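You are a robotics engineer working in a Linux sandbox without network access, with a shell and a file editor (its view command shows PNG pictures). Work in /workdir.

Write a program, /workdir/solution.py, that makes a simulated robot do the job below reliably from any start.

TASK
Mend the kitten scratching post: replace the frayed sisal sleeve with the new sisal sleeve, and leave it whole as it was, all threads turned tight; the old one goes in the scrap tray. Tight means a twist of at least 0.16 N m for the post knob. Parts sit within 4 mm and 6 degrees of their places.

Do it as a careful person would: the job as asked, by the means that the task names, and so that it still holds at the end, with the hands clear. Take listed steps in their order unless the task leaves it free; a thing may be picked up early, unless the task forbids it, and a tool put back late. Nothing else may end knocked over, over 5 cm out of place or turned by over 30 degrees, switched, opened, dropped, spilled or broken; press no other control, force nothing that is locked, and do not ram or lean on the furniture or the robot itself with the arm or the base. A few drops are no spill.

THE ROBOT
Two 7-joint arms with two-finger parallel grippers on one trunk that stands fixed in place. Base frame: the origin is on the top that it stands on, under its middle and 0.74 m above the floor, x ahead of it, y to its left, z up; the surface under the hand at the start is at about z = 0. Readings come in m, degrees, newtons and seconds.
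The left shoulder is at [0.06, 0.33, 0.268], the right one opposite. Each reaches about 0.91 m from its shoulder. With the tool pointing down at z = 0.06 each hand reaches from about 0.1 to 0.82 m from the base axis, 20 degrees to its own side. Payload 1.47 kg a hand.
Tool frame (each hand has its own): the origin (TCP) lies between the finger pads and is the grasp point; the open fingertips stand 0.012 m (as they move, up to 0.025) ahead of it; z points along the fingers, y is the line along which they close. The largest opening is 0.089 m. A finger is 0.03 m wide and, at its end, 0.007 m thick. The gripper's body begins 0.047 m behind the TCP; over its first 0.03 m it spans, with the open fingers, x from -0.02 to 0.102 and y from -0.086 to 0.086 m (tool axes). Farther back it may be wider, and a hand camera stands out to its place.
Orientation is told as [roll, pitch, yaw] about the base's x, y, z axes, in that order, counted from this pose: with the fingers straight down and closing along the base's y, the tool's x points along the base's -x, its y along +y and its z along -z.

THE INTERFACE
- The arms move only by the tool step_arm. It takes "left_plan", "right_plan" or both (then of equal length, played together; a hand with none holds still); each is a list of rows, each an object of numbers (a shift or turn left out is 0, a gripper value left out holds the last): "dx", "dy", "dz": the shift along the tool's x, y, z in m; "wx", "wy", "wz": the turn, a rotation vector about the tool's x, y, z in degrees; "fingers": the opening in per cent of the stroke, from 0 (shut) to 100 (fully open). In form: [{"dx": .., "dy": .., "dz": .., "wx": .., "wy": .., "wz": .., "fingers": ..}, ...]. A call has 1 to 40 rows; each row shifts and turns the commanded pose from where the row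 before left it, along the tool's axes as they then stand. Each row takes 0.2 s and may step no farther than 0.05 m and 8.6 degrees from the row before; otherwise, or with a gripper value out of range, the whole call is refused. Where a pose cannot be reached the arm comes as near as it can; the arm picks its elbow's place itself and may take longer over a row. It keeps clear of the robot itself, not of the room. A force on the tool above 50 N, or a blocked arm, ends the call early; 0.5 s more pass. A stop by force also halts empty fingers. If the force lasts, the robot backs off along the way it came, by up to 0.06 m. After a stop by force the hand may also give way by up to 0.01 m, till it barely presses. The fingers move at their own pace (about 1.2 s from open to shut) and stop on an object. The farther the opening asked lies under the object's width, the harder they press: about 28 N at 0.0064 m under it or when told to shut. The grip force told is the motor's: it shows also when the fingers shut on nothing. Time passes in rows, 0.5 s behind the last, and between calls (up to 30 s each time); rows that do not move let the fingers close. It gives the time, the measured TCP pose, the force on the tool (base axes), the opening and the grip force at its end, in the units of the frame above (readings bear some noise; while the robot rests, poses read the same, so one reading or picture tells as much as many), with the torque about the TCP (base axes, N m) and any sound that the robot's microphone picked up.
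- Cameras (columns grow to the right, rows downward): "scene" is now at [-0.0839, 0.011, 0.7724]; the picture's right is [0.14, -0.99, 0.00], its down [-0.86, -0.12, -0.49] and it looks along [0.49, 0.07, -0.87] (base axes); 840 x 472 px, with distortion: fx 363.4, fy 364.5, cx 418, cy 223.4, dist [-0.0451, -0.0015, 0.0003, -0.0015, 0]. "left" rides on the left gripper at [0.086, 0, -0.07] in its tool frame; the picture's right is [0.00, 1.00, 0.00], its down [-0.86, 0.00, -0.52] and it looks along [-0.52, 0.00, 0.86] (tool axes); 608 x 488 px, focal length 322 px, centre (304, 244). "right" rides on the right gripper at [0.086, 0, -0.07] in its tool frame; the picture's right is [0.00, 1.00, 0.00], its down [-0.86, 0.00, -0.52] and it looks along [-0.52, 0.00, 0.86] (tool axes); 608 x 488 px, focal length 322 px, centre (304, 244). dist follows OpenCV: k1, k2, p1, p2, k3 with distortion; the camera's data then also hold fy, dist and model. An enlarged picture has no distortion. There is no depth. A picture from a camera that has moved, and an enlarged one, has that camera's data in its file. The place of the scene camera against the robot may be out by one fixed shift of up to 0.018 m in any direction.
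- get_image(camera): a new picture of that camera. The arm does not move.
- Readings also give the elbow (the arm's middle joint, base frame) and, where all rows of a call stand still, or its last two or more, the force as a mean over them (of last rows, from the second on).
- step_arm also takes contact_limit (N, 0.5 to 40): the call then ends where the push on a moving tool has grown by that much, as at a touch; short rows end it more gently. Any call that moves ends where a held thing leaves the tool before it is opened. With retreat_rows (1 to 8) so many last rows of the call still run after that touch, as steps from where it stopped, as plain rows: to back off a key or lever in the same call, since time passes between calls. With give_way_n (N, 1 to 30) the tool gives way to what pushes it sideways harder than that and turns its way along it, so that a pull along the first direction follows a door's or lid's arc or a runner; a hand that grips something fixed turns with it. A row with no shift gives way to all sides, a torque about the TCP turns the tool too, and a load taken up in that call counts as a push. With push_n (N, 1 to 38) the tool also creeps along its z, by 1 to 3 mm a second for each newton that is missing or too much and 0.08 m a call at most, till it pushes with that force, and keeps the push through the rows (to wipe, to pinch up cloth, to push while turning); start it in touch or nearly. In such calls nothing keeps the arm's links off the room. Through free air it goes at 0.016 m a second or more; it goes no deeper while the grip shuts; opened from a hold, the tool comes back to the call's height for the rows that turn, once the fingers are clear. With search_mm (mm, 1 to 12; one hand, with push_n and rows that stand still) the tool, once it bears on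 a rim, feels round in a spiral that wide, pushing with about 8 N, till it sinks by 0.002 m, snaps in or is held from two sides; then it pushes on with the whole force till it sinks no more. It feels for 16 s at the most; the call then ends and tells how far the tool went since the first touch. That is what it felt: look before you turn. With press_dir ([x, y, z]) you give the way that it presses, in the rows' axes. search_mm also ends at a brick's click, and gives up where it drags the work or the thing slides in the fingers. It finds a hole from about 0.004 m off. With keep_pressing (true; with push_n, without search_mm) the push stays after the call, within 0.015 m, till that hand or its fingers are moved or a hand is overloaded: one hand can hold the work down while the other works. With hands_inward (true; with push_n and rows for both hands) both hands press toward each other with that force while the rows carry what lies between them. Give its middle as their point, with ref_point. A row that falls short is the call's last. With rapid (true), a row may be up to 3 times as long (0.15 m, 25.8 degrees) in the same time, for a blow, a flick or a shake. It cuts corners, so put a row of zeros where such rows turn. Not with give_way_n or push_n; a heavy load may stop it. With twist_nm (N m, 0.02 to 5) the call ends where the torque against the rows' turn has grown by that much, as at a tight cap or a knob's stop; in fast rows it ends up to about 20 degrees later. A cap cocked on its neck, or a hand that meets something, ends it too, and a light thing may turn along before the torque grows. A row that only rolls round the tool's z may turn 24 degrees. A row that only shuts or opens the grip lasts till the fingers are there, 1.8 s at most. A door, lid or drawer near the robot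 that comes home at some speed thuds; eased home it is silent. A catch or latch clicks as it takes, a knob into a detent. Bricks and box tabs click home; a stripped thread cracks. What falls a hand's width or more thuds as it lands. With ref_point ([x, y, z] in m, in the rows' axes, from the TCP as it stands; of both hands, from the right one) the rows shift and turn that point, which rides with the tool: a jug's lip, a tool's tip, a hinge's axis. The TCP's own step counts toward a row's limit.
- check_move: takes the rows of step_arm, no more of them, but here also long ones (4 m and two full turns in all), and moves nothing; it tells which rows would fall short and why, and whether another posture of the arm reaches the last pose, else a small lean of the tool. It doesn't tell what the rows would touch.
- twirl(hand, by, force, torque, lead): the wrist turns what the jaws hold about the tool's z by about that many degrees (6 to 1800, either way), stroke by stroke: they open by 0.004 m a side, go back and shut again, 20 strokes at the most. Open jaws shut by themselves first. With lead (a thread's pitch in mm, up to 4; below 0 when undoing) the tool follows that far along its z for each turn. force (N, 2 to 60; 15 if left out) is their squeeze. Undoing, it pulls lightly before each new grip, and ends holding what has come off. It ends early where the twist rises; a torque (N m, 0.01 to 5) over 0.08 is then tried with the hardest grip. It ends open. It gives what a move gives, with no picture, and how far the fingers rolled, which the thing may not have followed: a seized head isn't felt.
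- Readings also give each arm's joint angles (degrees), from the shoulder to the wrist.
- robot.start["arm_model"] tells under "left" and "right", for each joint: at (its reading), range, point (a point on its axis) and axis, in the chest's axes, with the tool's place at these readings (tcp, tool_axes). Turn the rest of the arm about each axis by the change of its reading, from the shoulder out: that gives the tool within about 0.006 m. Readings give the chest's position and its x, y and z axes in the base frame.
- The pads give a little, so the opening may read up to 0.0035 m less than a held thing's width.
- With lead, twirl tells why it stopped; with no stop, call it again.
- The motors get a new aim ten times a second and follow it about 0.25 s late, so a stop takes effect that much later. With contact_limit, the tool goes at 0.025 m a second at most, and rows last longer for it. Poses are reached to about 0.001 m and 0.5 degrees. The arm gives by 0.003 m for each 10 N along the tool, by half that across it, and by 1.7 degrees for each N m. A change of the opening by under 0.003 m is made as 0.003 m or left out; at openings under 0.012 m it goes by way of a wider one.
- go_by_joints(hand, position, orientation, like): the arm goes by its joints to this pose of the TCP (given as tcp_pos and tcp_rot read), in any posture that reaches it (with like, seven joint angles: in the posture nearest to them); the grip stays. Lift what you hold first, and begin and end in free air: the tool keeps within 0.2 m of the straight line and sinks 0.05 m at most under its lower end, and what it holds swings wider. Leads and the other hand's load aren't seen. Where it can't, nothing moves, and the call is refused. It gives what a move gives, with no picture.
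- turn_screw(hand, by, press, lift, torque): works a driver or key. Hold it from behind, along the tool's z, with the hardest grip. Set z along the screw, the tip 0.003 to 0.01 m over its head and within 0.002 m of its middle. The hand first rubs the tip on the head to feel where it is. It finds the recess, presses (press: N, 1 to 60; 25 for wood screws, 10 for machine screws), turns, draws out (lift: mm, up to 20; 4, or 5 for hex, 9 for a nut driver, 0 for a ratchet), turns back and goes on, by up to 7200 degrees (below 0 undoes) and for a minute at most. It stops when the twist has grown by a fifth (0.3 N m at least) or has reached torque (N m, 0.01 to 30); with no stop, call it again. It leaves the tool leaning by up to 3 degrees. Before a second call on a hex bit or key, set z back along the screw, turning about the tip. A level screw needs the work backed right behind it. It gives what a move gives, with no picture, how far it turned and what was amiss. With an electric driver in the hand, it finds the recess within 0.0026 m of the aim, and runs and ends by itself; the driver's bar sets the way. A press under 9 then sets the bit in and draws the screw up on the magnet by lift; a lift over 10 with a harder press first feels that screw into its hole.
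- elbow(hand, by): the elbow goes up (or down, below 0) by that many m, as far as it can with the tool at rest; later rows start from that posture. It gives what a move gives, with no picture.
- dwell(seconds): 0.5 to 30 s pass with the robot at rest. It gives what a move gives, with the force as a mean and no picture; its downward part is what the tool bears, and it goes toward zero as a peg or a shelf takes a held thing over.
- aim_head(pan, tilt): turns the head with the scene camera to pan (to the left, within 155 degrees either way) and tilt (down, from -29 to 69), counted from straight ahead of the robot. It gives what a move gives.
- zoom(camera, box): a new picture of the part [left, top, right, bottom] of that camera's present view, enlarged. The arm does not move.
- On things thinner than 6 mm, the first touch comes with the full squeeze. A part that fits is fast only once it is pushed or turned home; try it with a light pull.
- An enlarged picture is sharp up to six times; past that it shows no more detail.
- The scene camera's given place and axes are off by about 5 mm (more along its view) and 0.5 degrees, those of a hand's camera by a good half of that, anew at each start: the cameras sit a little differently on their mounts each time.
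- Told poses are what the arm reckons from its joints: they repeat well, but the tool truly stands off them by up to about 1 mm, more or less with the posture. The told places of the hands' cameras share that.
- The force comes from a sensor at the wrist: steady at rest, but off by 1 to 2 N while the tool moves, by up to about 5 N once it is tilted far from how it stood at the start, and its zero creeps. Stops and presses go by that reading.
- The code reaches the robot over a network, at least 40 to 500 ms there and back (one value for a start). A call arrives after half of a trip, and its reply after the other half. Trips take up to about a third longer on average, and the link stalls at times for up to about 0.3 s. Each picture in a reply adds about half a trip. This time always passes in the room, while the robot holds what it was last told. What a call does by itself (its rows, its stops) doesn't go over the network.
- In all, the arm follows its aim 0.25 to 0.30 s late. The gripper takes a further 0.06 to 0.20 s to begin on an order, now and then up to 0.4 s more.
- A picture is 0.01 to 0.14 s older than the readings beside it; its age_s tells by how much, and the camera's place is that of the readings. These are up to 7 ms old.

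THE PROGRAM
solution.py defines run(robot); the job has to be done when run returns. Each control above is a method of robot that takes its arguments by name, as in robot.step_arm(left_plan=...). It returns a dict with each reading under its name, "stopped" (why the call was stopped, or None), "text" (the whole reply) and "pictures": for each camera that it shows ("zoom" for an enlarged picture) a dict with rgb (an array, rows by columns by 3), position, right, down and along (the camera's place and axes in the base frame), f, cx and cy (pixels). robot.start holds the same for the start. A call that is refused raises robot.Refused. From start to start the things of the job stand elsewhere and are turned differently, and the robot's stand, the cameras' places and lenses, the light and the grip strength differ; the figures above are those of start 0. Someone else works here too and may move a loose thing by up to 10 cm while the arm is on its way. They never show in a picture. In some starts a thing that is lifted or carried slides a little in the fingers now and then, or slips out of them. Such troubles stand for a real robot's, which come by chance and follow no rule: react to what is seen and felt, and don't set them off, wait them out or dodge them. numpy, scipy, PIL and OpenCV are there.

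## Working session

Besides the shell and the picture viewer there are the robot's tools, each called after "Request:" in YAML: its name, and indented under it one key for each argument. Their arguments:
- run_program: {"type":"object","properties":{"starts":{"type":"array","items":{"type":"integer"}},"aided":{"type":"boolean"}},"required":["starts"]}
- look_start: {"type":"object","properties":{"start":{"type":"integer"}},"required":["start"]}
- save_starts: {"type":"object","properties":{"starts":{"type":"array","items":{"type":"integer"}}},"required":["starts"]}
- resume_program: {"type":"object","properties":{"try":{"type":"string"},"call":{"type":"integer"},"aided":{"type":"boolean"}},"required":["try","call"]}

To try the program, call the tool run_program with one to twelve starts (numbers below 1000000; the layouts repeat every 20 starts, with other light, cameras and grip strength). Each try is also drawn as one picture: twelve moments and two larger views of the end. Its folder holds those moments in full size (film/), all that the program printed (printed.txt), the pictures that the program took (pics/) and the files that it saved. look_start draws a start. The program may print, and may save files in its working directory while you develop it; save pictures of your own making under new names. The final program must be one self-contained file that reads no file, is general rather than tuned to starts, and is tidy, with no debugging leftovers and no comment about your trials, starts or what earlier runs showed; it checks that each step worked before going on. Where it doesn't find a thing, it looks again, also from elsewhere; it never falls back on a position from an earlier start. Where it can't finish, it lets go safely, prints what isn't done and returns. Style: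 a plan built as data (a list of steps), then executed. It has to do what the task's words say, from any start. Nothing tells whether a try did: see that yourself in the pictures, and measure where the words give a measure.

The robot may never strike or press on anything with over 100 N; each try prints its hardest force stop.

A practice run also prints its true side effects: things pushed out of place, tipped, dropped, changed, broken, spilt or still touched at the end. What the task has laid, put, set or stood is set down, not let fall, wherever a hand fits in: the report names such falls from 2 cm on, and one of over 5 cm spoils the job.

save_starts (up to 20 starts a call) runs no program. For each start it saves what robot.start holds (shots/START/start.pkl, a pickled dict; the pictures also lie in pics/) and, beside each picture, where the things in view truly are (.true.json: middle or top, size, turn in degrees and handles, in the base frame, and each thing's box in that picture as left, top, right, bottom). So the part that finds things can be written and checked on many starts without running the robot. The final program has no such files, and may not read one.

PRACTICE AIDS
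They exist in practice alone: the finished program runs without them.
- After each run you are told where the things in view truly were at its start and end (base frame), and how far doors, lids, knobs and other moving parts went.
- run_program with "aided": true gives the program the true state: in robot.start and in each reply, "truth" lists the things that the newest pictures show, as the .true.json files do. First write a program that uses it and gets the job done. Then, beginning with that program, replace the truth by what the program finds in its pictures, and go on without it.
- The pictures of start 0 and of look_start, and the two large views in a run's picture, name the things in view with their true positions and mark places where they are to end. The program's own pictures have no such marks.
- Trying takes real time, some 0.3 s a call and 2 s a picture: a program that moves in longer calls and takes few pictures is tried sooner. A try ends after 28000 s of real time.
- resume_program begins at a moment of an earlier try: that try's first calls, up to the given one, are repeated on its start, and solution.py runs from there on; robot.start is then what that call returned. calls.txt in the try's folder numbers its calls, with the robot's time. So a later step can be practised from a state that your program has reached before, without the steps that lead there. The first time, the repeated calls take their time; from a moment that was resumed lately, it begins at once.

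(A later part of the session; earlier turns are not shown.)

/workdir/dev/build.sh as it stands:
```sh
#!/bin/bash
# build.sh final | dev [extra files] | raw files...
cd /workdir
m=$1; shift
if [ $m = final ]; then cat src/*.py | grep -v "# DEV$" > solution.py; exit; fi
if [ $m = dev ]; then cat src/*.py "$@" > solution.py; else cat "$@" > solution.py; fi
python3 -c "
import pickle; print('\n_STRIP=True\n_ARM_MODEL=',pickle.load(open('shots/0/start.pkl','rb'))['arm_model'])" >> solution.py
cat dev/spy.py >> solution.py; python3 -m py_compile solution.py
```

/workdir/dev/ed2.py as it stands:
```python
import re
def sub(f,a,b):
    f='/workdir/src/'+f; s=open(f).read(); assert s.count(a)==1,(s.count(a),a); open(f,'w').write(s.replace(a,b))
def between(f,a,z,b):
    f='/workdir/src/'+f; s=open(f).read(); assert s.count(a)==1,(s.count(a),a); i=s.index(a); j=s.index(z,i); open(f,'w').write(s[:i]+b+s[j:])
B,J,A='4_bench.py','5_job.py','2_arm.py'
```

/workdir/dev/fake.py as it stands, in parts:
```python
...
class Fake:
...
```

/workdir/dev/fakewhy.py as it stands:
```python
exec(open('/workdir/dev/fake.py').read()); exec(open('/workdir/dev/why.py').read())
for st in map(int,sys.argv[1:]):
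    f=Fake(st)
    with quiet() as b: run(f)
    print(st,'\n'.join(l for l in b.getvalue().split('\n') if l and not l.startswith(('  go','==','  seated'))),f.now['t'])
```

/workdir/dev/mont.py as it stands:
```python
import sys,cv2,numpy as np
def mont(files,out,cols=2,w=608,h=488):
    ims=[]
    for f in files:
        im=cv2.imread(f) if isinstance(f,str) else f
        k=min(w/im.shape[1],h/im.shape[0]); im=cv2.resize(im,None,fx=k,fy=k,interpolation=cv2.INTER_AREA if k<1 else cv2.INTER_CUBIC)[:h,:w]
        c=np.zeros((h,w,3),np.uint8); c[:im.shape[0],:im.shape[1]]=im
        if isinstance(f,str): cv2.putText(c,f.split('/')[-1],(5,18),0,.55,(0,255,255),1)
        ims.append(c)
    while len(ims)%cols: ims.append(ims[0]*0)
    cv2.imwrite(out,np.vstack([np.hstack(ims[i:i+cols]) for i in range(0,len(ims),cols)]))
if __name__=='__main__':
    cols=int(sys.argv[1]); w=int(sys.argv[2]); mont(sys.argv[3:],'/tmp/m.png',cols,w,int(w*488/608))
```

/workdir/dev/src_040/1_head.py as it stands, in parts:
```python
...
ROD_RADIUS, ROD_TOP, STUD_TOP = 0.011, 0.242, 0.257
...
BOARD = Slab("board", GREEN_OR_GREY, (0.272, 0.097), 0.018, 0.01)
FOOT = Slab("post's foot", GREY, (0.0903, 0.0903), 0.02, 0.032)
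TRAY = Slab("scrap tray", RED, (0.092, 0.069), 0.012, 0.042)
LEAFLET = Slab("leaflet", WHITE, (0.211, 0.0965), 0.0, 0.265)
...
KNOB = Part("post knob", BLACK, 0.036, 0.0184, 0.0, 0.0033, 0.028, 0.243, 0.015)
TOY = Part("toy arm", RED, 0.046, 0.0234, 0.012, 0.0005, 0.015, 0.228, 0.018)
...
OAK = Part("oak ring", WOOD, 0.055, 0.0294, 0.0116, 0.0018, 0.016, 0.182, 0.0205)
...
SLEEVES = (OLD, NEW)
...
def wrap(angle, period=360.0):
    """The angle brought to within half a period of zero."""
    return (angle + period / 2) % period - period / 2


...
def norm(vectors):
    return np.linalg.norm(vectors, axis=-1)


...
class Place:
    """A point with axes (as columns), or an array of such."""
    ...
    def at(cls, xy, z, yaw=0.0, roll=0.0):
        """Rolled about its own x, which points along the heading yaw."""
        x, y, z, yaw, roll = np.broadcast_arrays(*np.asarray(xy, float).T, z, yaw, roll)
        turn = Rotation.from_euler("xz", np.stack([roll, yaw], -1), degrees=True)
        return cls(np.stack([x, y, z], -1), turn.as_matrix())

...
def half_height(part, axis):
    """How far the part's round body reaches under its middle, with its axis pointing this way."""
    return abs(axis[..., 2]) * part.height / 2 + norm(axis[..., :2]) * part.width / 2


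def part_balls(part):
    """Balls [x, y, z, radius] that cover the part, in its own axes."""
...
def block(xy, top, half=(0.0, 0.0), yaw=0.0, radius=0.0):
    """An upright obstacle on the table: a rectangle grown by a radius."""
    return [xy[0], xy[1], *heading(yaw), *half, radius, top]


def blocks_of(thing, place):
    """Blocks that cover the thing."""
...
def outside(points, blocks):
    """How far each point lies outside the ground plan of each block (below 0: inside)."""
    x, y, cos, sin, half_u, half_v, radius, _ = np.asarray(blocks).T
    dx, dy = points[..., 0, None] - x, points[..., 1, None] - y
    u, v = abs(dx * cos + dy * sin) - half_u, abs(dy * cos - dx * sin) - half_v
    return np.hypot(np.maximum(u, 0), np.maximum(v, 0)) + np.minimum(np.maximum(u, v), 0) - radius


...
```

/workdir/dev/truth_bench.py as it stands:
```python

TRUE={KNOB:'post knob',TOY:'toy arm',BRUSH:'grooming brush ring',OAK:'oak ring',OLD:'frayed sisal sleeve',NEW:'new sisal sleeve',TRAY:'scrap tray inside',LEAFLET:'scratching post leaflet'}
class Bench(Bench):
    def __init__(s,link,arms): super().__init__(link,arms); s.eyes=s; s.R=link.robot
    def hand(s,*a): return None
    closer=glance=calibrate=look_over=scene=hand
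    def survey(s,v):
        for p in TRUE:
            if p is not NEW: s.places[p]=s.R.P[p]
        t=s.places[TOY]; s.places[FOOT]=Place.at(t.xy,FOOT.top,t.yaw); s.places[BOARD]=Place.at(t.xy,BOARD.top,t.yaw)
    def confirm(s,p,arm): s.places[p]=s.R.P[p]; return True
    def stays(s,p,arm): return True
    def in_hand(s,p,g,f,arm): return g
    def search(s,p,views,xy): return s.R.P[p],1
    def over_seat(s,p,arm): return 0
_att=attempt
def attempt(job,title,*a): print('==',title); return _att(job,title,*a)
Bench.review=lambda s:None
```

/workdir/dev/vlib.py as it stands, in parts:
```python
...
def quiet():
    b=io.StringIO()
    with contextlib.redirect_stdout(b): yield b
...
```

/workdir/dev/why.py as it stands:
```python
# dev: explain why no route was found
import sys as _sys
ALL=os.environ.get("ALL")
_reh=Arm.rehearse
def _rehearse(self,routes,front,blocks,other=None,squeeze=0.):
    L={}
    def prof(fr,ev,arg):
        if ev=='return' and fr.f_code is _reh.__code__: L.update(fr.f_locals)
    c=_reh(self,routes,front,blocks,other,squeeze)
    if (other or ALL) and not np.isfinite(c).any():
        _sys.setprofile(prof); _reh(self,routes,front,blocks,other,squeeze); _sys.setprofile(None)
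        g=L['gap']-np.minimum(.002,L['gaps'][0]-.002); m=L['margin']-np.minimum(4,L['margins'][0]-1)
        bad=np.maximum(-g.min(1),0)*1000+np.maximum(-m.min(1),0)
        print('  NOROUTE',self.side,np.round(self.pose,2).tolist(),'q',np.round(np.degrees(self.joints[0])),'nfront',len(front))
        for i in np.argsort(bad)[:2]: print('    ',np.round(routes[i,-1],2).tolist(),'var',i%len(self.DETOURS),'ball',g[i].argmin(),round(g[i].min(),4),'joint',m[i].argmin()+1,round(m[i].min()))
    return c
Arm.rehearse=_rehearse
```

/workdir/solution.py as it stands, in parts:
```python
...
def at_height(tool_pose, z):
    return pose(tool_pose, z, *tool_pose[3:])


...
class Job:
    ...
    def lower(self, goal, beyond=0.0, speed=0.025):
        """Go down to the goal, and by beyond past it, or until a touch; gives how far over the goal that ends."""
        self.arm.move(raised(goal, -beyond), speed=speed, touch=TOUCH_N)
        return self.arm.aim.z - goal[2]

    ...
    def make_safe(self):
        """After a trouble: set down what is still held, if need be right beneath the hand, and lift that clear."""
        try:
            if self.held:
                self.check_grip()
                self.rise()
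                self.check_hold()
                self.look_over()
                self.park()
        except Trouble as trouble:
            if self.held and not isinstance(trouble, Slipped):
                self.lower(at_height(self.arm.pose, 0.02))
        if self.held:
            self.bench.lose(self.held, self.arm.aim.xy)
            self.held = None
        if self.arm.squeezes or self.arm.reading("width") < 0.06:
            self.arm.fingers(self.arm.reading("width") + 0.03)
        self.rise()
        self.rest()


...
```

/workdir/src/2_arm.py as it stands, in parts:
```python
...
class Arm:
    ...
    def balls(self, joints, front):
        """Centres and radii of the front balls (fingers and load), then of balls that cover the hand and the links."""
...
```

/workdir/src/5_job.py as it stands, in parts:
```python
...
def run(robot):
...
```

```bash
cd /workdir && cat > dev/stress.py <<'E'
# stress.py seed0 seed1 : fake runs with random slips, to find planner deadlocks
exec(open('/workdir/dev/fake.py').read())
if os.environ.get('WHY'): exec(open('/workdir/dev/why.py').read())
def one(seed):
    global RANDOM
    RANDOM=np.random.default_rng(seed); rng=np.random.default_rng(seed); st=seed%20; f=Fake(st); S=dict(n=0,at=None,last=None,log=[])
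    def land(p,q):
        if norm(q.xy-f.post)<.012 and q.z-p.height/2<STUD_TOP+.01:
            return Place.at(f.post,p.seat+p.height/2+.007*(p is KNOB),q.yaw)
        t=f.P[TRAY]; yaw=f.T['toy arm']['yaw']
        flat=np.array([block(f.post,.032,FOOT.half,yaw),block(f.post,.01,BOARD.half,yaw),block(t.xy,.014,TRAY.half,t.yaw)])
        hard=np.array(blocks_of(TRAY,t)+blocks_of(LEAFLET,f.P[LEAFLET])+[block(f.post,.25,radius=.03),block((0,0),.1,radius=.06)]+[block(a.shoulder,.3,radius=.07) for a in f.A.values()]+[b for o in f.P if isinstance(o,Part) and o is not p for b in blocks_of(o,f.P[o])])
        h=q.z-half_height(p,q.axis)
        for k in range(3000):
            xy=q.xy+rng.normal(0,.003+.2*h+k*.00005,2); y=rng.uniform(0,360) if h>.04 or k>20 else q.yaw
            roll=90*(p is not TOY and (h>.04 or q.tilt>20) and rng.random()<(.95 if p in SLEEVES else .35 if p is not OAK else 0))
            pl=Place.at(xy,0,y,roll); bl=pl.balls(part_balls(p)); o=outside(bl[:,:3],flat)
            if xy[0]<.03 or (outside(bl[:,:3],hard)<bl[:,3:]-.002).any() or (abs(o)<.012).any() or ((o<0).any(0)!=(o<0).all(0)).any(): continue
            return Place.at(xy,((o[0]<0)*flat[:,-1]).max()+half_height(p,pl.axis),y,roll)
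    def hook():
        if f.held is not S['last']:
            S['last']=f.held; S['at']=rng.integers(1,60) if rng.random()<.4 and S['n']<5 else -1
        S['at']-=1
        if S['at']: return False
        p=f.held[0]; q=f.P[p]; f.P[p]=land(p,q); S['n']+=1
        print('SLIP',p.name,np.round(q.centre,2),'->',np.round(f.P[p].centre,3),round(float(f.P[p].tilt)),round(float(f.P[p].yaw))); return True
    f.hook=hook; t0=time.time()
    with quiet() as b: run(f)
    out=b.getvalue(); open(f'/tmp/stress_{seed}.txt','w').write(out)
    L=[l for l in out.split('\n') if l and not l.startswith(('  ','==','SLIP')) and 'left the fingers' not in l and 'mended' not in l]
    flip=abs(wrap(f.P[TOY].yaw-f.T['toy arm']['yaw']))>90
    print(seed,'FAIL' if 'Not done' in out else 'ok','slips',S['n'],'stray',out.count('STRAY'),'flip'*bool(flip),round(time.time()-t0),sorted(set(l[-48:] for l in L if 'Not done' not in l)),flush=True)
for seed in (range(int(sys.argv[1]),int(sys.argv[2])) if len(sys.argv)==3 else map(int,sys.argv[1].split(','))): one(seed)
E
export OMP_NUM_THREADS=1; (python3 dev/stress.py 0 20 > /tmp/s1 2>&1 & python3 dev/stress.py 20 40 > /tmp/s2 2>&1; wait); cat /tmp/s1 /tmp/s2 | cut -c1-220
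```

```text
Still running in the background as job /tmp/bash_jobs.1000/2b234803ba2a (pid 10526).
```

```bash
sleep 240; cat /tmp/s1 /tmp/s2 | cut -c1-220
```

```text
0 ok slips 5 stray 0  57 []
1 ok slips 4 stray 0  44 []
2 ok slips 5 stray 0  79 []
3 ok slips 5 stray 0  80 []
4 ok slips 4 stray 0  67 []
5 ok slips 5 stray 2  78 [' the toy arm back: the left arm has no clear way', 'leeve on: the fingers do not hold the new sleeve']
6 ok slips 5 stray 2  85 []
7 ok slips 5 stray 0  97 []
8 ok slips 5 stray 3  141 ['in the scrap tray: the left arm has no clear way', 'n the scrap tray: the right arm has no clear way']
9 ok slips 2 stray 0  48 []
10 ok slips 5 stray 1  134 ['in the scrap tray: the left arm has no clear way']
11 ok slips 3 stray 0  84 []
12 ok slips 4 stray 0  66 []
13 ok slips 4 stray 0  99 []
14 ok slips 5 stray 0  92 []
15 ok slips 5 stray 0  111 []
20 ok slips 5 stray 1  74 []
21 ok slips 5 stray 0  106 []
22 ok slips 5 stray 0  68 []
23 ok slips 4 stray 0  77 []
24 ok slips 5 stray 2  118 []
25 ok slips 5 stray 1  75 ['y arm aside: the fingers do not hold the toy arm']
26 ok slips 5 stray 0  80 []
27 ok slips 5 stray 0  130 []
28 ok slips 5 stray 0  97 []
29 ok slips 4 stray 0  72 ['ng aside: the fingers do not hold the brush ring']
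30 ok slips 5 stray 0  137 [' on tight: the fingers do not hold the post knob']
31 ok slips 3 stray 0  65 []
32 ok slips 3 stray 0  72 []
33 ok slips 5 stray 0  63 []
34 ok slips 4 stray 0  97 []
35 ok slips 5 stray 0  73 [' tray: the fingers do not hold the frayed sleeve']
```

```bash
cd /workdir; while pgrep -f stress.py >/dev/null; do sleep 5; done; tail -qn4 /tmp/s1 /tmp/s2 | cut -c1-200; export OMP_NUM_THREADS=1; (python3 dev/stress.py 40 70 > /tmp/s1 2>&1 & python3 dev/stress.py 70 100 > /tmp/s2 2>&1; wait); cat /tmp/s1 /tmp/s2 | grep -c " ok "; cat /tmp/s1 /tmp/s2 | grep -v "\[\]" | cut -c1-220
```

```text
16 ok slips 5 stray 0  103 []
17 ok slips 5 stray 0  80 []
18 ok slips 5 stray 2 flip 101 []
19 ok slips 2 stray 0  54 []
36 ok slips 5 stray 0  92 []
37 ok slips 5 stray 0  78 []
38 ok slips 5 stray 1  111 []
39 ok slips 3 stray 0  81 []
Still running in the background as job /tmp/bash_jobs.1000/97613cdd0766 (pid 10871).
```

```bash
sleep 570; cat /tmp/s1 /tmp/s2 | wc -l
```

```text
39
```

```bash
sleep 570; cat /tmp/s1 /tmp/s2 | wc -l
```

```text
54
```

```bash
for i in $(seq 110); do pgrep -f "python3 dev/stress.py [47]0" >/dev/null || break; sleep 5; done; cat /tmp/s1 /tmp/s2 | wc -l;  cat /tmp/s1 /tmp/s2 | grep -E "FAIL|clear way|Error|gets at" | cut -c1-250
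```

```text
54
42 ok slips 5 stray 10  174 ['he new sleeve on: the right arm has no clear way', 'in the scrap tray: the left arm has no clear way']
47 ok slips 2 stray 3  74 ['in the scrap tray: the left arm has no clear way']
90 ok slips 5 stray 5  352 ['n the foot off it: the left arm has no clear way']
```

```bash
sleep 200; cat /tmp/s1 /tmp/s2 | grep -c " ok "; sed -n '/== lay the frayed/,/== take what/p' /tmp/stress_47.txt | cut -c1-110; echo ....; sed -n '/== lay the frayed/,/== put the oak/p' /tmp/stress_42.txt | grep -v "0.36, \|0.48, " | cut -c1-110 | head -60
```

```text
60
== lay the frayed sleeve in the scrap tray
  go l [0.29, 0.12, 0.16, 198.0, 65.0]
SLIP frayed sleeve [0.29 0.12 0.37] -> [0.155 0.215 0.026] 90 -162
lay the frayed sleeve in the scrap tray: the part has left the fingers
== let go safely
  go l [0.25, 0.66, 0.48, 240.0, 0.0]
== lay the frayed sleeve in the scrap tray
  go l [0.29, 0.18, 0.51, 210.0, -20.0]
  go l [0.29, 0.06, 0.51, 150.0, -20.0]
  go l [0.3, 0.62, 0.48, 230.0, 0.0]
  go l [0.17, 0.17, 0.04, 107.61, 30.0]
  STRAY 0.16 0 60
lay the frayed sleeve in the scrap tray: the left arm has no clear way
== let go safely
  STRAY 0.08 1 300
  go l [0.32, -0.27, 0.04, 0.0, 30.0]
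  go l [0.25, 0.66, 0.48, 240.0, 0.0]
== lay the frayed sleeve in the scrap tray
  go l [0.32, -0.27, 0.04, -0.0, 15.0]
  STRAY 0.16 0 60
lay the frayed sleeve in the scrap tray: the left arm has no clear way
== let go safely
  go l [0.54, -0.16, 0.04, -30.0, 15.0]
  go l [0.25, 0.66, 0.48, 240.0, 0.0]
== lay the frayed sleeve in the scrap tray
  go r [0.63, -0.21, 0.03, 330.0, -25.0]
  go r [0.34, -0.08, 0.04, 360.0, -25.0]
== take what has fallen on the foot off it
....
== lay the frayed sleeve in the scrap tray
  go l [0.29, 0.02, 0.16, 198.0, 65.0]
SLIP frayed sleeve [ 0.3  -0.03  0.38] -> [ 0.092 -0.072  0.026] 90 -2
lay the frayed sleeve in the scrap tray: the part has left the fingers
== let go safely
== lay the frayed sleeve in the scrap tray
  go l [0.09, -0.12, 0.04, 88.37, 0.0]
  STRAY 0.16 0 60
lay the frayed sleeve in the scrap tray: the left arm has no clear way
== let go safely
  go l [0.42, 0.25, 0.04, 270.0, 0.0]
SLIP frayed sleeve [0.42 0.2  0.03] -> [0.426 0.189 0.026] 90 180
== lay the frayed sleeve in the scrap tray
  go l [0.43, 0.24, 0.04, 270.0, 30.0]
  STRAY 0.16 0 60
lay the frayed sleeve in the scrap tray: the left arm has no clear way
== let go safely
  STRAY 0.16 0 48
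== lay the frayed sleeve in the scrap tray
  go l [0.43, 0.24, 0.04, 270.0, 30.0]
  STRAY 0.16 0 60
lay the frayed sleeve in the scrap tray: the left arm has no clear way
== let go safely
  STRAY 0.16 0 48
== lay the frayed sleeve in the scrap tray
  go l [0.43, 0.24, 0.04, 270.0, 30.0]
  STRAY 0.16 0 60
lay the frayed sleeve in the scrap tray: the left arm has no clear way
== let go safely
  STRAY 0.16 0 48
== lay the frayed sleeve in the scrap tray
  go l [0.43, 0.24, 0.04, 90.0, 0.0]
SLIP frayed sleeve [0.42 0.16 0.15] -> [0.411 0.18  0.026] 90 -1
lay the frayed sleeve in the scrap tray: the part has left the fingers
== let go safely
  untwist
== lay the frayed sleeve in the scrap tray
  go l [0.41, 0.23, 0.04, 89.13, 15.0]
  go l [0.34, -0.18, 0.05, 0.0, 15.0]
== take what has fallen on the foot off it
== put the new sleeve on
  go l [0.27, 0.22, 0.14, 142.0, 50.0]
  go l [0.29, 0.02, 0.16, 198.0, 50.0]
SLIP new sleeve [0.29 0.02 0.37] -> [0.147 0.084 0.026] 90 -155
put the new sleeve on: the part has left the fingers
== let go safely
== put the new sleeve on
  go l [0.29, 0.08, 0.51, 120.0, -20.0]
  go l [0.29, -0.04, 0.51, 90.0, -20.0]
  go r [0.13, 0.13, 0.04, 294.92, 0.0]
  STRAY 0.02 1 72
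  go r [0.42, 0.25, 0.04, 270.0, 0.0]
  go r [0.42, 0.25, 0.04, 270.0, 0.0]
  STRAY 0.16 0 60
put the new sleeve on: the right arm has no clear way
== let go safely
  STRAY 0.16 0 60
== put the new sleeve on
  go l [0.42, 0.25, 0.04, 90.0, -20.0]
  go l [0.42, 0.09, 0.13, 270.0, 70.0]
```

```bash
cd /workdir && python3 - <<'E'
exec(open('/workdir/dev/ed2.py').read())
sub(J,'''                self.lower(at_height(self.arm.pose, 0.02))
''','''                self.lower(at_height(self.arm.pose, 0.02))
                self.tried.append(self.arm.pose)
''')
E
export OMP_NUM_THREADS=1; (python3 dev/stress.py 42 > /tmp/s1 2>&1 & python3 dev/fakewhy.py 9 1009 1029 1049 > /tmp/s2 2>&1; wait); cat /tmp/s1 /tmp/s2 | cut -c1-200; grep -c "scrap tray: the left arm has no" /tmp/stress_42.txt
bash dev/build.sh final && cp solution.py dev/final_043.py && python3 -m py_compile solution.py; awk 'length>120' solution.py; rm -rf runs/040_*/pics
```

```text
42 ok slips 5 stray 3  67 ['in the scrap tray: the left arm has no clear way']
9 The scratching post is mended. 314.0
1009 The scratching post is mended. 303.0
1029 The scratching post is mended. 303.2
1049 The scratching post is mended. 292.0
2
```

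Request:
run_program:
  starts: [160,161,162,163,164,165,166,167,168,169,170,171]

```text
start 160: the program ran to its end; ended at 981 s after 310 calls; force stops 0; side effects: none; picture: runs/043_start160/film.png
truly, at the start (base frame, m): new sisal sleeve middle [0.214, 0.248, 0.085], turned -9.0 degrees; oak ring middle [0.29, 0.07, 0.19], turned -90.0 degrees; grooming brush ring middle [0.29, 0.07, 0.213], turned -90.0 degrees; toy arm middle [0.29, 0.07, 0.248], turned -90.0 degrees; post knob middle [0.29, 0.07, 0.257], turned -90.0 degrees; frayed sisal sleeve middle [0.29, 0.07, 0.107], turned -90.0 degrees; scrap tray inside top [0.29, -0.128, 0.014], turned -90.0 degrees
truly, at the end (base frame, m): new sisal sleeve middle [0.291, 0.07, 0.107], turned 19.0 degrees; oak ring middle [0.29, 0.069, 0.19], turned -95.0 degrees; grooming brush ring middle [0.289, 0.07, 0.213], turned -126.0 degrees; toy arm middle [0.289, 0.07, 0.248], turned -89.0 degrees; post knob middle [0.29, 0.07, 0.257], turned 108.0 degrees; frayed sisal sleeve middle [0.288, -0.138, 0.04], turned -89.0 degrees; scrap tray inside top [0.29, -0.128, 0.014], turned -90.0 degrees
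The scratching post is mended.

start 161: the program ran to its end; ended at 1039 s after 279 calls; force stops 0; side effects: none; picture: runs/043_start161/film.png
truly, at the start (base frame, m): new sisal sleeve middle [0.248, 0.255, 0.085], turned 156.0 degrees; oak ring middle [0.29, 0.07, 0.19], turned -90.0 degrees; grooming brush ring middle [0.29, 0.07, 0.213], turned -90.0 degrees; toy arm middle [0.29, 0.07, 0.248], turned -90.0 degrees; post knob middle [0.29, 0.07, 0.257], turned -90.0 degrees; frayed sisal sleeve middle [0.29, 0.07, 0.107], turned -90.0 degrees; scrap tray inside top [0.29, -0.128, 0.014], turned -90.0 degrees
truly, at the end (base frame, m): new sisal sleeve middle [0.291, 0.069, 0.107], turned -174.0 degrees; oak ring middle [0.29, 0.069, 0.19], turned -93.0 degrees; grooming brush ring middle [0.29, 0.069, 0.213], turned 16.0 degrees; toy arm middle [0.29, 0.069, 0.248], turned -90.0 degrees; post knob middle [0.29, 0.069, 0.257], turned -98.0 degrees; frayed sisal sleeve middle [0.291, -0.129, 0.04], turned -90.0 degrees; scrap tray inside top [0.29, -0.128, 0.014], turned -90.0 degrees
The scratching post is mended.

start 162: the program ran to its end; ended at 1126 s after 304 calls; force stops 0; side effects: none; picture: runs/043_start162/film.png
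truly, at the start (base frame, m): new sisal sleeve middle [0.266, 0.215, 0.085], turned 178.0 degrees; oak ring middle [0.29, 0.02, 0.19], turned -90.0 degrees; grooming brush ring middle [0.29, 0.02, 0.213], turned -90.0 degrees; toy arm middle [0.29, 0.02, 0.248], turned -90.0 degrees; post knob middle [0.29, 0.02, 0.257], turned -90.0 degrees; frayed sisal sleeve middle [0.29, 0.02, 0.107], turned -90.0 degrees; scrap tray inside top [0.29, -0.178, 0.014], turned -90.0 degrees
truly, at the end (base frame, m): new sisal sleeve middle [0.29, 0.02, 0.107], turned -171.0 degrees; oak ring middle [0.29, 0.02, 0.19], turned -91.0 degrees; grooming brush ring middle [0.29, 0.02, 0.213], turned -84.0 degrees; toy arm middle [0.29, 0.02, 0.248], turned -91.0 degrees; post knob middle [0.29, 0.02, 0.257], turned 108.0 degrees; frayed sisal sleeve middle [0.292, -0.172, 0.04], turned -97.0 degrees; scrap tray inside top [0.29, -0.178, 0.014], turned -90.0 degrees
put the oak ring back: the part has left the fingers
The scratching post is mended.

start 163: the program ran to its end; ended at 1017 s after 299 calls; force stops 0; side effects: none; picture: runs/043_start163/film.png
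truly, at the start (base frame, m): new sisal sleeve middle [0.219, 0.322, 0.085], turned 96.0 degrees; oak ring middle [0.24, 0.17, 0.19], turned -90.0 degrees; grooming brush ring middle [0.24, 0.17, 0.213], turned -90.0 degrees; toy arm middle [0.24, 0.17, 0.248], turned -90.0 degrees; post knob middle [0.24, 0.17, 0.257], turned -90.0 degrees; frayed sisal sleeve middle [0.24, 0.17, 0.107], turned -90.0 degrees; scrap tray inside top [0.24, -0.028, 0.014], turned -90.0 degrees; scratching post leaflet middle [0.508, 0.151, 0.133], turned -81.0 degrees; scrap tray middle [0.24, -0.028, 0.026], turned -90.0 degrees; kitten post foot middle [0.24, 0.17, 0.133], turned -90.0 degrees
truly, at the end (base frame, m): new sisal sleeve middle [0.24, 0.17, 0.107], turned 57.0 degrees; oak ring middle [0.241, 0.169, 0.19], turned -55.0 degrees; grooming brush ring middle [0.24, 0.17, 0.213], turned 45.0 degrees; toy arm middle [0.241, 0.17, 0.248], turned -90.0 degrees; post knob middle [0.241, 0.17, 0.257], turned -32.0 degrees; frayed sisal sleeve middle [0.241, -0.027, 0.04], turned -90.0 degrees; scrap tray inside top [0.24, -0.028, 0.014], turned -90.0 degrees
The scratching post is mended.

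start 164: the program ran to its end; ended at 1582 s after 384 calls; force stops 0; side effects: none; picture: runs/043_start164/film.png
truly, at the start (base frame, m): new sisal sleeve middle [0.217, 0.283, 0.085], turned -155.0 degrees; oak ring middle [0.29, 0.07, 0.19], turned -90.0 degrees; grooming brush ring middle [0.29, 0.07, 0.213], turned -90.0 degrees; toy arm middle [0.29, 0.07, 0.248], turned -90.0 degrees; post knob middle [0.29, 0.07, 0.257], turned -90.0 degrees; frayed sisal sleeve middle [0.29, 0.07, 0.107], turned -90.0 degrees; scrap tray inside top [0.29, -0.128, 0.014], turned -90.0 degrees; scratching post leaflet middle [0.584, -0.031, 0.133], turned -85.0 degrees
truly, at the end (base frame, m): new sisal sleeve middle [0.29, 0.07, 0.107], turned -113.0 degrees; oak ring middle [0.29, 0.07, 0.19], turned 46.0 degrees; grooming brush ring middle [0.29, 0.07, 0.213], turned -101.0 degrees; toy arm middle [0.29, 0.069, 0.248], turned -91.0 degrees; post knob middle [0.29, 0.069, 0.257], turned -136.0 degrees; frayed sisal sleeve middle [0.292, -0.129, 0.04], turned -90.0 degrees; scrap tray inside top [0.29, -0.128, 0.014], turned -90.0 degrees
put the toy arm back: the toy arm sits askew
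screw the post knob on tight: the toy arm has turned with the post knob
The scratching post is mended.

start 165: the program ran to its end; ended at 979 s after 308 calls; force stops 0; side effects: none; picture: runs/043_start165/film.png
truly, at the start (base frame, m): new sisal sleeve middle [0.23, 0.224, 0.085], turned -173.0 degrees; oak ring middle [0.29, 0.07, 0.19], turned -90.0 degrees; grooming brush ring middle [0.29, 0.07, 0.213], turned -90.0 degrees; toy arm middle [0.29, 0.07, 0.248], turned -90.0 degrees; post knob middle [0.29, 0.07, 0.257], turned -90.0 degrees; frayed sisal sleeve middle [0.29, 0.07, 0.107], turned -90.0 degrees; scrap tray inside top [0.29, -0.128, 0.014], turned -90.0 degrees; kitten post foot middle [0.29, 0.07, 0.133], turned -90.0 degrees; scratching post leaflet middle [0.564, 0.154, 0.133], turned -79.0 degrees
truly, at the end (base frame, m): new sisal sleeve middle [0.29, 0.07, 0.107], turned -137.0 degrees; oak ring middle [0.29, 0.069, 0.19], turned -94.0 degrees; grooming brush ring middle [0.289, 0.07, 0.213], turned -71.0 degrees; toy arm middle [0.29, 0.07, 0.248], turned -91.0 degrees; post knob middle [0.29, 0.07, 0.257], turned 81.0 degrees; frayed sisal sleeve middle [0.292, -0.128, 0.04], turned -90.0 degrees; scrap tray inside top [0.29, -0.128, 0.014], turned -90.0 degrees
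lay the brush ring aside: the part has left the fingers
The scratching post is mended.

start 166: the program ran to its end; ended at 937 s after 279 calls; force stops 0; side effects: none; picture: runs/043_start166/film.png
truly, at the start (base frame, m): new sisal sleeve middle [0.203, 0.217, 0.085], turned -12.0 degrees; oak ring middle [0.29, 0.07, 0.19], turned -90.0 degrees; grooming brush ring middle [0.29, 0.07, 0.213], turned -90.0 degrees; toy arm middle [0.29, 0.07, 0.248], turned -90.0 degrees; post knob middle [0.29, 0.07, 0.257], turned -90.0 degrees; frayed sisal sleeve middle [0.29, 0.07, 0.107], turned -90.0 degrees; scrap tray inside top [0.29, -0.128, 0.014], turned -90.0 degrees; scrap tray middle [0.29, -0.128, 0.026], turned -90.0 degrees; kitten post foot middle [0.29, 0.07, 0.133], turned -90.0 degrees
truly, at the end (base frame, m): new sisal sleeve middle [0.29, 0.07, 0.107], turned -47.0 degrees; oak ring middle [0.291, 0.07, 0.19], turned -15.0 degrees; grooming brush ring middle [0.291, 0.071, 0.213], turned -124.0 degrees; toy arm middle [0.291, 0.07, 0.248], turned -90.0 degrees; post knob middle [0.29, 0.07, 0.257], turned -111.0 degrees; frayed sisal sleeve middle [0.29, -0.128, 0.04], turned -90.0 degrees; scrap tray inside top [0.29, -0.128, 0.014], turned -90.0 degrees
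The scratching post is mended.

start 167: the program ran to its end; ended at 990 s after 290 calls; force stops 0; side effects: none; picture: runs/043_start167/film.png
truly, at the start (base frame, m): new sisal sleeve middle [0.21, 0.293, 0.085], turned 123.0 degrees; oak ring middle [0.29, 0.12, 0.19], turned -90.0 degrees; grooming brush ring middle [0.29, 0.12, 0.213], turned -90.0 degrees; toy arm middle [0.29, 0.12, 0.248], turned -90.0 degrees; post knob middle [0.29, 0.12, 0.257], turned -90.0 degrees; frayed sisal sleeve middle [0.29, 0.12, 0.107], turned -90.0 degrees; scrap tray inside top [0.29, -0.078, 0.014], turned -90.0 degrees; scrap tray middle [0.29, -0.078, 0.026], turned -90.0 degrees; kitten post foot middle [0.29, 0.12, 0.133], turned -90.0 degrees; mending board middle [0.29, 0.12, 0.005], turned -90.0 degrees; scratching post leaflet middle [0.575, 0.168, 0.133], turned -99.0 degrees
truly, at the end (base frame, m): new sisal sleeve middle [0.29, 0.119, 0.107], turned 9.0 degrees; oak ring middle [0.29, 0.12, 0.19], turned -127.0 degrees; grooming brush ring middle [0.29, 0.119, 0.213], turned -162.0 degrees; toy arm middle [0.291, 0.119, 0.248], turned -90.0 degrees; post knob middle [0.29, 0.12, 0.257], turned -104.0 degrees; frayed sisal sleeve middle [0.293, -0.078, 0.04], turned -90.0 degrees; scrap tray inside top [0.29, -0.078, 0.014], turned -90.0 degrees
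The scratching post is mended.

start 168: the program ran to its end; ended at 973 s after 282 calls; force stops 0; side effects: none; picture: runs/043_start168/film.png
truly, at the start (base frame, m): new sisal sleeve middle [0.244, 0.221, 0.085], turned -45.0 degrees; oak ring middle [0.29, 0.07, 0.19], turned -90.0 degrees; grooming brush ring middle [0.29, 0.07, 0.213], turned -90.0 degrees; toy arm middle [0.29, 0.07, 0.248], turned -90.0 degrees; post knob middle [0.29, 0.07, 0.257], turned -90.0 degrees; frayed sisal sleeve middle [0.29, 0.07, 0.107], turned -90.0 degrees; scrap tray inside top [0.29, -0.128, 0.014], turned -90.0 degrees
truly, at the end (base frame, m): new sisal sleeve middle [0.29, 0.071, 0.107], turned -14.0 degrees; oak ring middle [0.29, 0.07, 0.19], turned -86.0 degrees; grooming brush ring middle [0.29, 0.07, 0.213], turned 35.0 degrees; toy arm middle [0.29, 0.07, 0.248], turned -90.0 degrees; post knob middle [0.29, 0.07, 0.257], turned -69.0 degrees; frayed sisal sleeve middle [0.29, -0.127, 0.04], turned -91.0 degrees; scrap tray inside top [0.29, -0.128, 0.014], turned -90.0 degrees
The scratching post is mended.

start 169: the program ran to its end; ended at 941 s after 272 calls; force stops 0; side effects: none; picture: runs/043_start169/film.png
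truly, at the start (base frame, m): new sisal sleeve middle [0.634, -0.017, 0.085], turned -119.0 degrees; oak ring middle [0.47, 0.01, 0.19], turned 180.0 degrees; grooming brush ring middle [0.47, 0.01, 0.213], turned -180.0 degrees; toy arm middle [0.47, 0.01, 0.248], turned -180.0 degrees; post knob middle [0.47, 0.01, 0.257], turned -180.0 degrees; frayed sisal sleeve middle [0.47, 0.01, 0.107], turned -180.0 degrees; scrap tray inside top [0.272, 0.01, 0.014], turned 180.0 degrees; kitten post foot middle [0.47, 0.01, 0.133], turned 180.0 degrees; scrap tray middle [0.272, 0.01, 0.026], turned 180.0 degrees
truly, at the end (base frame, m): new sisal sleeve middle [0.469, 0.01, 0.107], turned -121.0 degrees; oak ring middle [0.47, 0.01, 0.19], turned 178.0 degrees; grooming brush ring middle [0.47, 0.01, 0.213], turned 108.0 degrees; toy arm middle [0.471, 0.01, 0.248], turned -180.0 degrees; post knob middle [0.47, 0.01, 0.257], turned -178.0 degrees; frayed sisal sleeve middle [0.28, 0.008, 0.04], turned 172.0 degrees; scrap tray inside top [0.272, 0.01, 0.014], turned 180.0 degrees
The scratching post is mended.

start 170: the program ran to its end; ended at 990 s after 309 calls; force stops 0; side effects: none; picture: runs/043_start170/film.png
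truly, at the start (base frame, m): new sisal sleeve middle [0.311, 0.247, 0.085], turned -64.0 degrees; oak ring middle [0.29, 0.07, 0.19], turned -90.0 degrees; grooming brush ring middle [0.29, 0.07, 0.213], turned -90.0 degrees; toy arm middle [0.29, 0.07, 0.248], turned -90.0 degrees; post knob middle [0.29, 0.07, 0.257], turned -90.0 degrees; frayed sisal sleeve middle [0.29, 0.07, 0.107], turned -90.0 degrees; scrap tray inside top [0.29, -0.128, 0.014], turned -90.0 degrees
truly, at the end (base frame, m): new sisal sleeve middle [0.29, 0.07, 0.107], turned -19.0 degrees; oak ring middle [0.29, 0.07, 0.19], turned -126.0 degrees; grooming brush ring middle [0.289, 0.069, 0.213], turned -174.0 degrees; toy arm middle [0.289, 0.069, 0.248], turned -89.0 degrees; post knob middle [0.29, 0.069, 0.257], turned 77.0 degrees; frayed sisal sleeve middle [0.289, -0.138, 0.04], turned -91.0 degrees; scrap tray inside top [0.29, -0.128, 0.014], turned -90.0 degrees
The scratching post is mended.

start 171: the program ran to its end; ended at 1071 s after 311 calls; force stops 0; side effects: none; picture: runs/043_start171/film.png
truly, at the start (base frame, m): new sisal sleeve middle [0.313, 0.255, 0.085], turned 99.0 degrees; oak ring middle [0.29, 0.07, 0.19], turned -90.0 degrees; grooming brush ring middle [0.29, 0.07, 0.213], turned -90.0 degrees; toy arm middle [0.29, 0.07, 0.248], turned -90.0 degrees; post knob middle [0.29, 0.07, 0.257], turned -90.0 degrees; frayed sisal sleeve middle [0.29, 0.07, 0.107], turned -90.0 degrees; scrap tray inside top [0.29, -0.128, 0.014], turned -90.0 degrees; scratching post leaflet middle [0.549, 0.009, 0.133], turned -96.0 degrees
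truly, at the end (base frame, m): new sisal sleeve middle [0.289, 0.07, 0.107], turned 135.0 degrees; oak ring middle [0.29, 0.071, 0.19], turned -54.0 degrees; grooming brush ring middle [0.29, 0.07, 0.213], turned -122.0 degrees; toy arm middle [0.291, 0.07, 0.248], turned -89.0 degrees; post knob middle [0.29, 0.07, 0.257], turned 120.0 degrees; frayed sisal sleeve middle [0.293, -0.128, 0.04], turned -91.0 degrees; scrap tray inside top [0.29, -0.128, 0.014], turned -90.0 degrees
lay the toy arm aside: the part has left the fingers
The scratching post is mended.
```

```bash
cd /workdir && cmp solution.py dev/final_043.py && cmp solution.py runs/043_start164/solution.py && echo same; ls runs/043_start164/pics 2>/dev/null | grep zoom.png
```

```text
same
011_zoom.png
332_zoom.png
414_zoom.png
```

View /workdir/runs/043_start164/film.png

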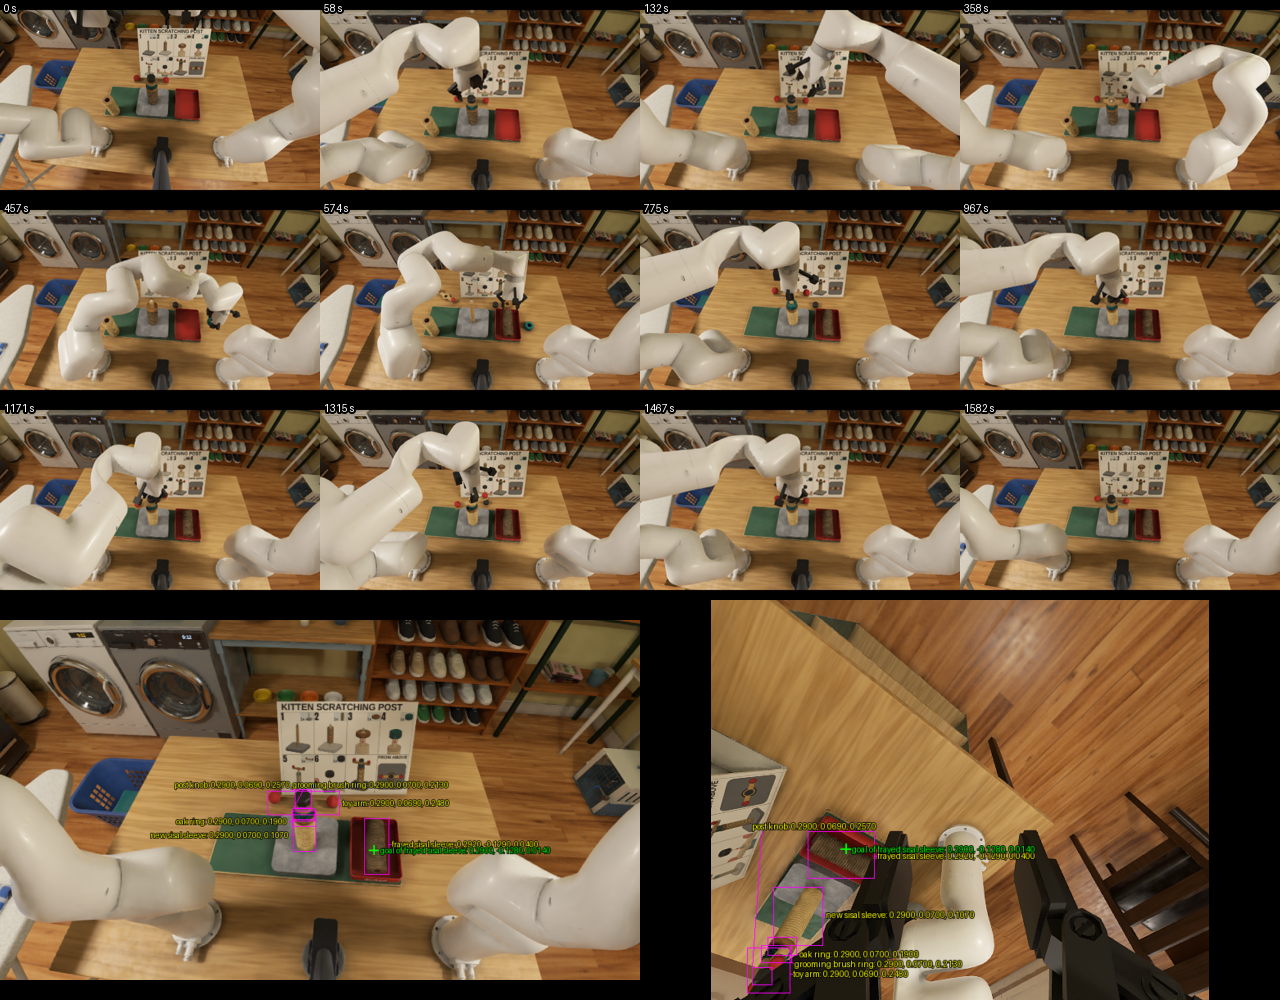

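```bash
cd /workdir/runs/043_start164/pics && mkdir -p /workdir/keep/043_start164 && cp * /workdir/keep/043_start164/ && python3 /workdir/dev/mont.py 3 530 011_zoom.png 332_zoom.png 414_zoom.png; ls | grep png | sed -n '75,125p' | tr '\n' ' '
```

```text
240_scene.png 241_left.png 244_left.png 247_left.png 249_left.png 251_left.png 254_left.png 255_scene.png 256_left.png 266_scene.png 267_left.png 268_left.png 273_scene.png 274_left.png 275_left.png 279_left.png 281_left.png 284_left.png 285_scene.png 286_left.png 296_scene.png 297_left.png 298_left.png 301_left.png 304_left.png 306_left.png 308_left.png 311_left.png 312_scene.png 313_left.png 327_scene.png 328_left.png 329_left.png 332_zoom.png 336_scene.png 337_left.png 345_left.png 347_left.png 355_left.png 358_scene.png 359_left.png 360_left.png 364_left.png 366_left.png 369_left.png 370_scene.png 371_left.png 381_scene.png 382_left.png 383_left.png 386_left.png 
```

View /tmp/m.png

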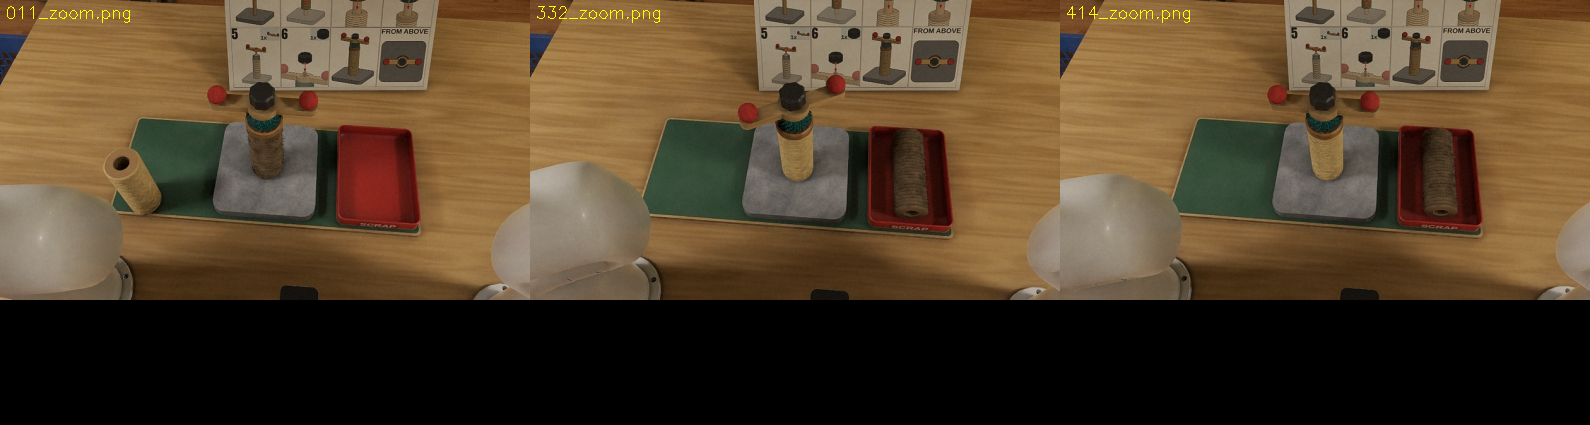

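```bash
cd /workdir/runs/043_start164/pics && python3 /workdir/dev/mont.py 4 400 254_left.png 256_left.png 267_left.png 281_left.png 286_left.png 297_left.png 313_left.png 328_left.png
```

```text
(no output)
```

View /tmp/m.png

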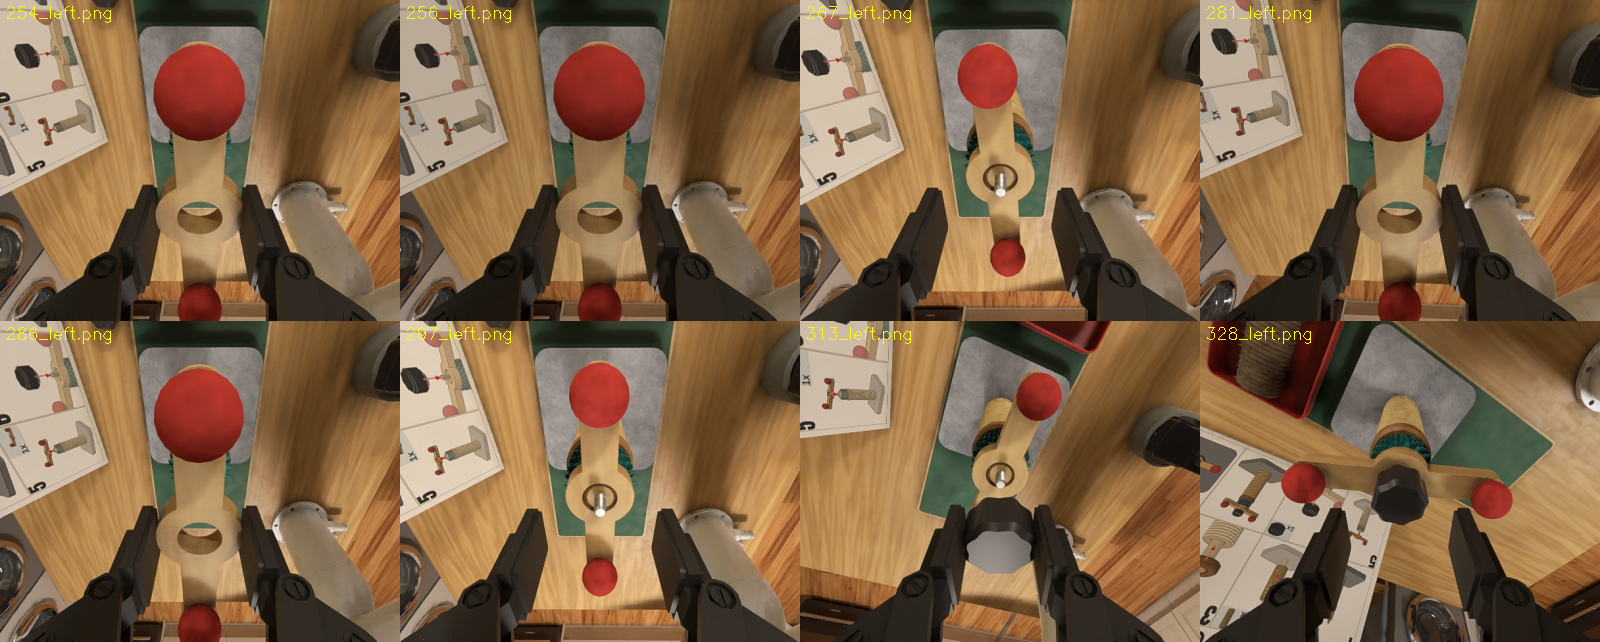

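```bash
cd /workdir && rm -rf runs/043_*/pics && cmp solution.py dev/final_043.py; pgrep -af stress.py; free -m | head -2
```

```text
               total        used        free      shared  buff/cache   available
Mem:            3984         362        3468          13         400        3622
```

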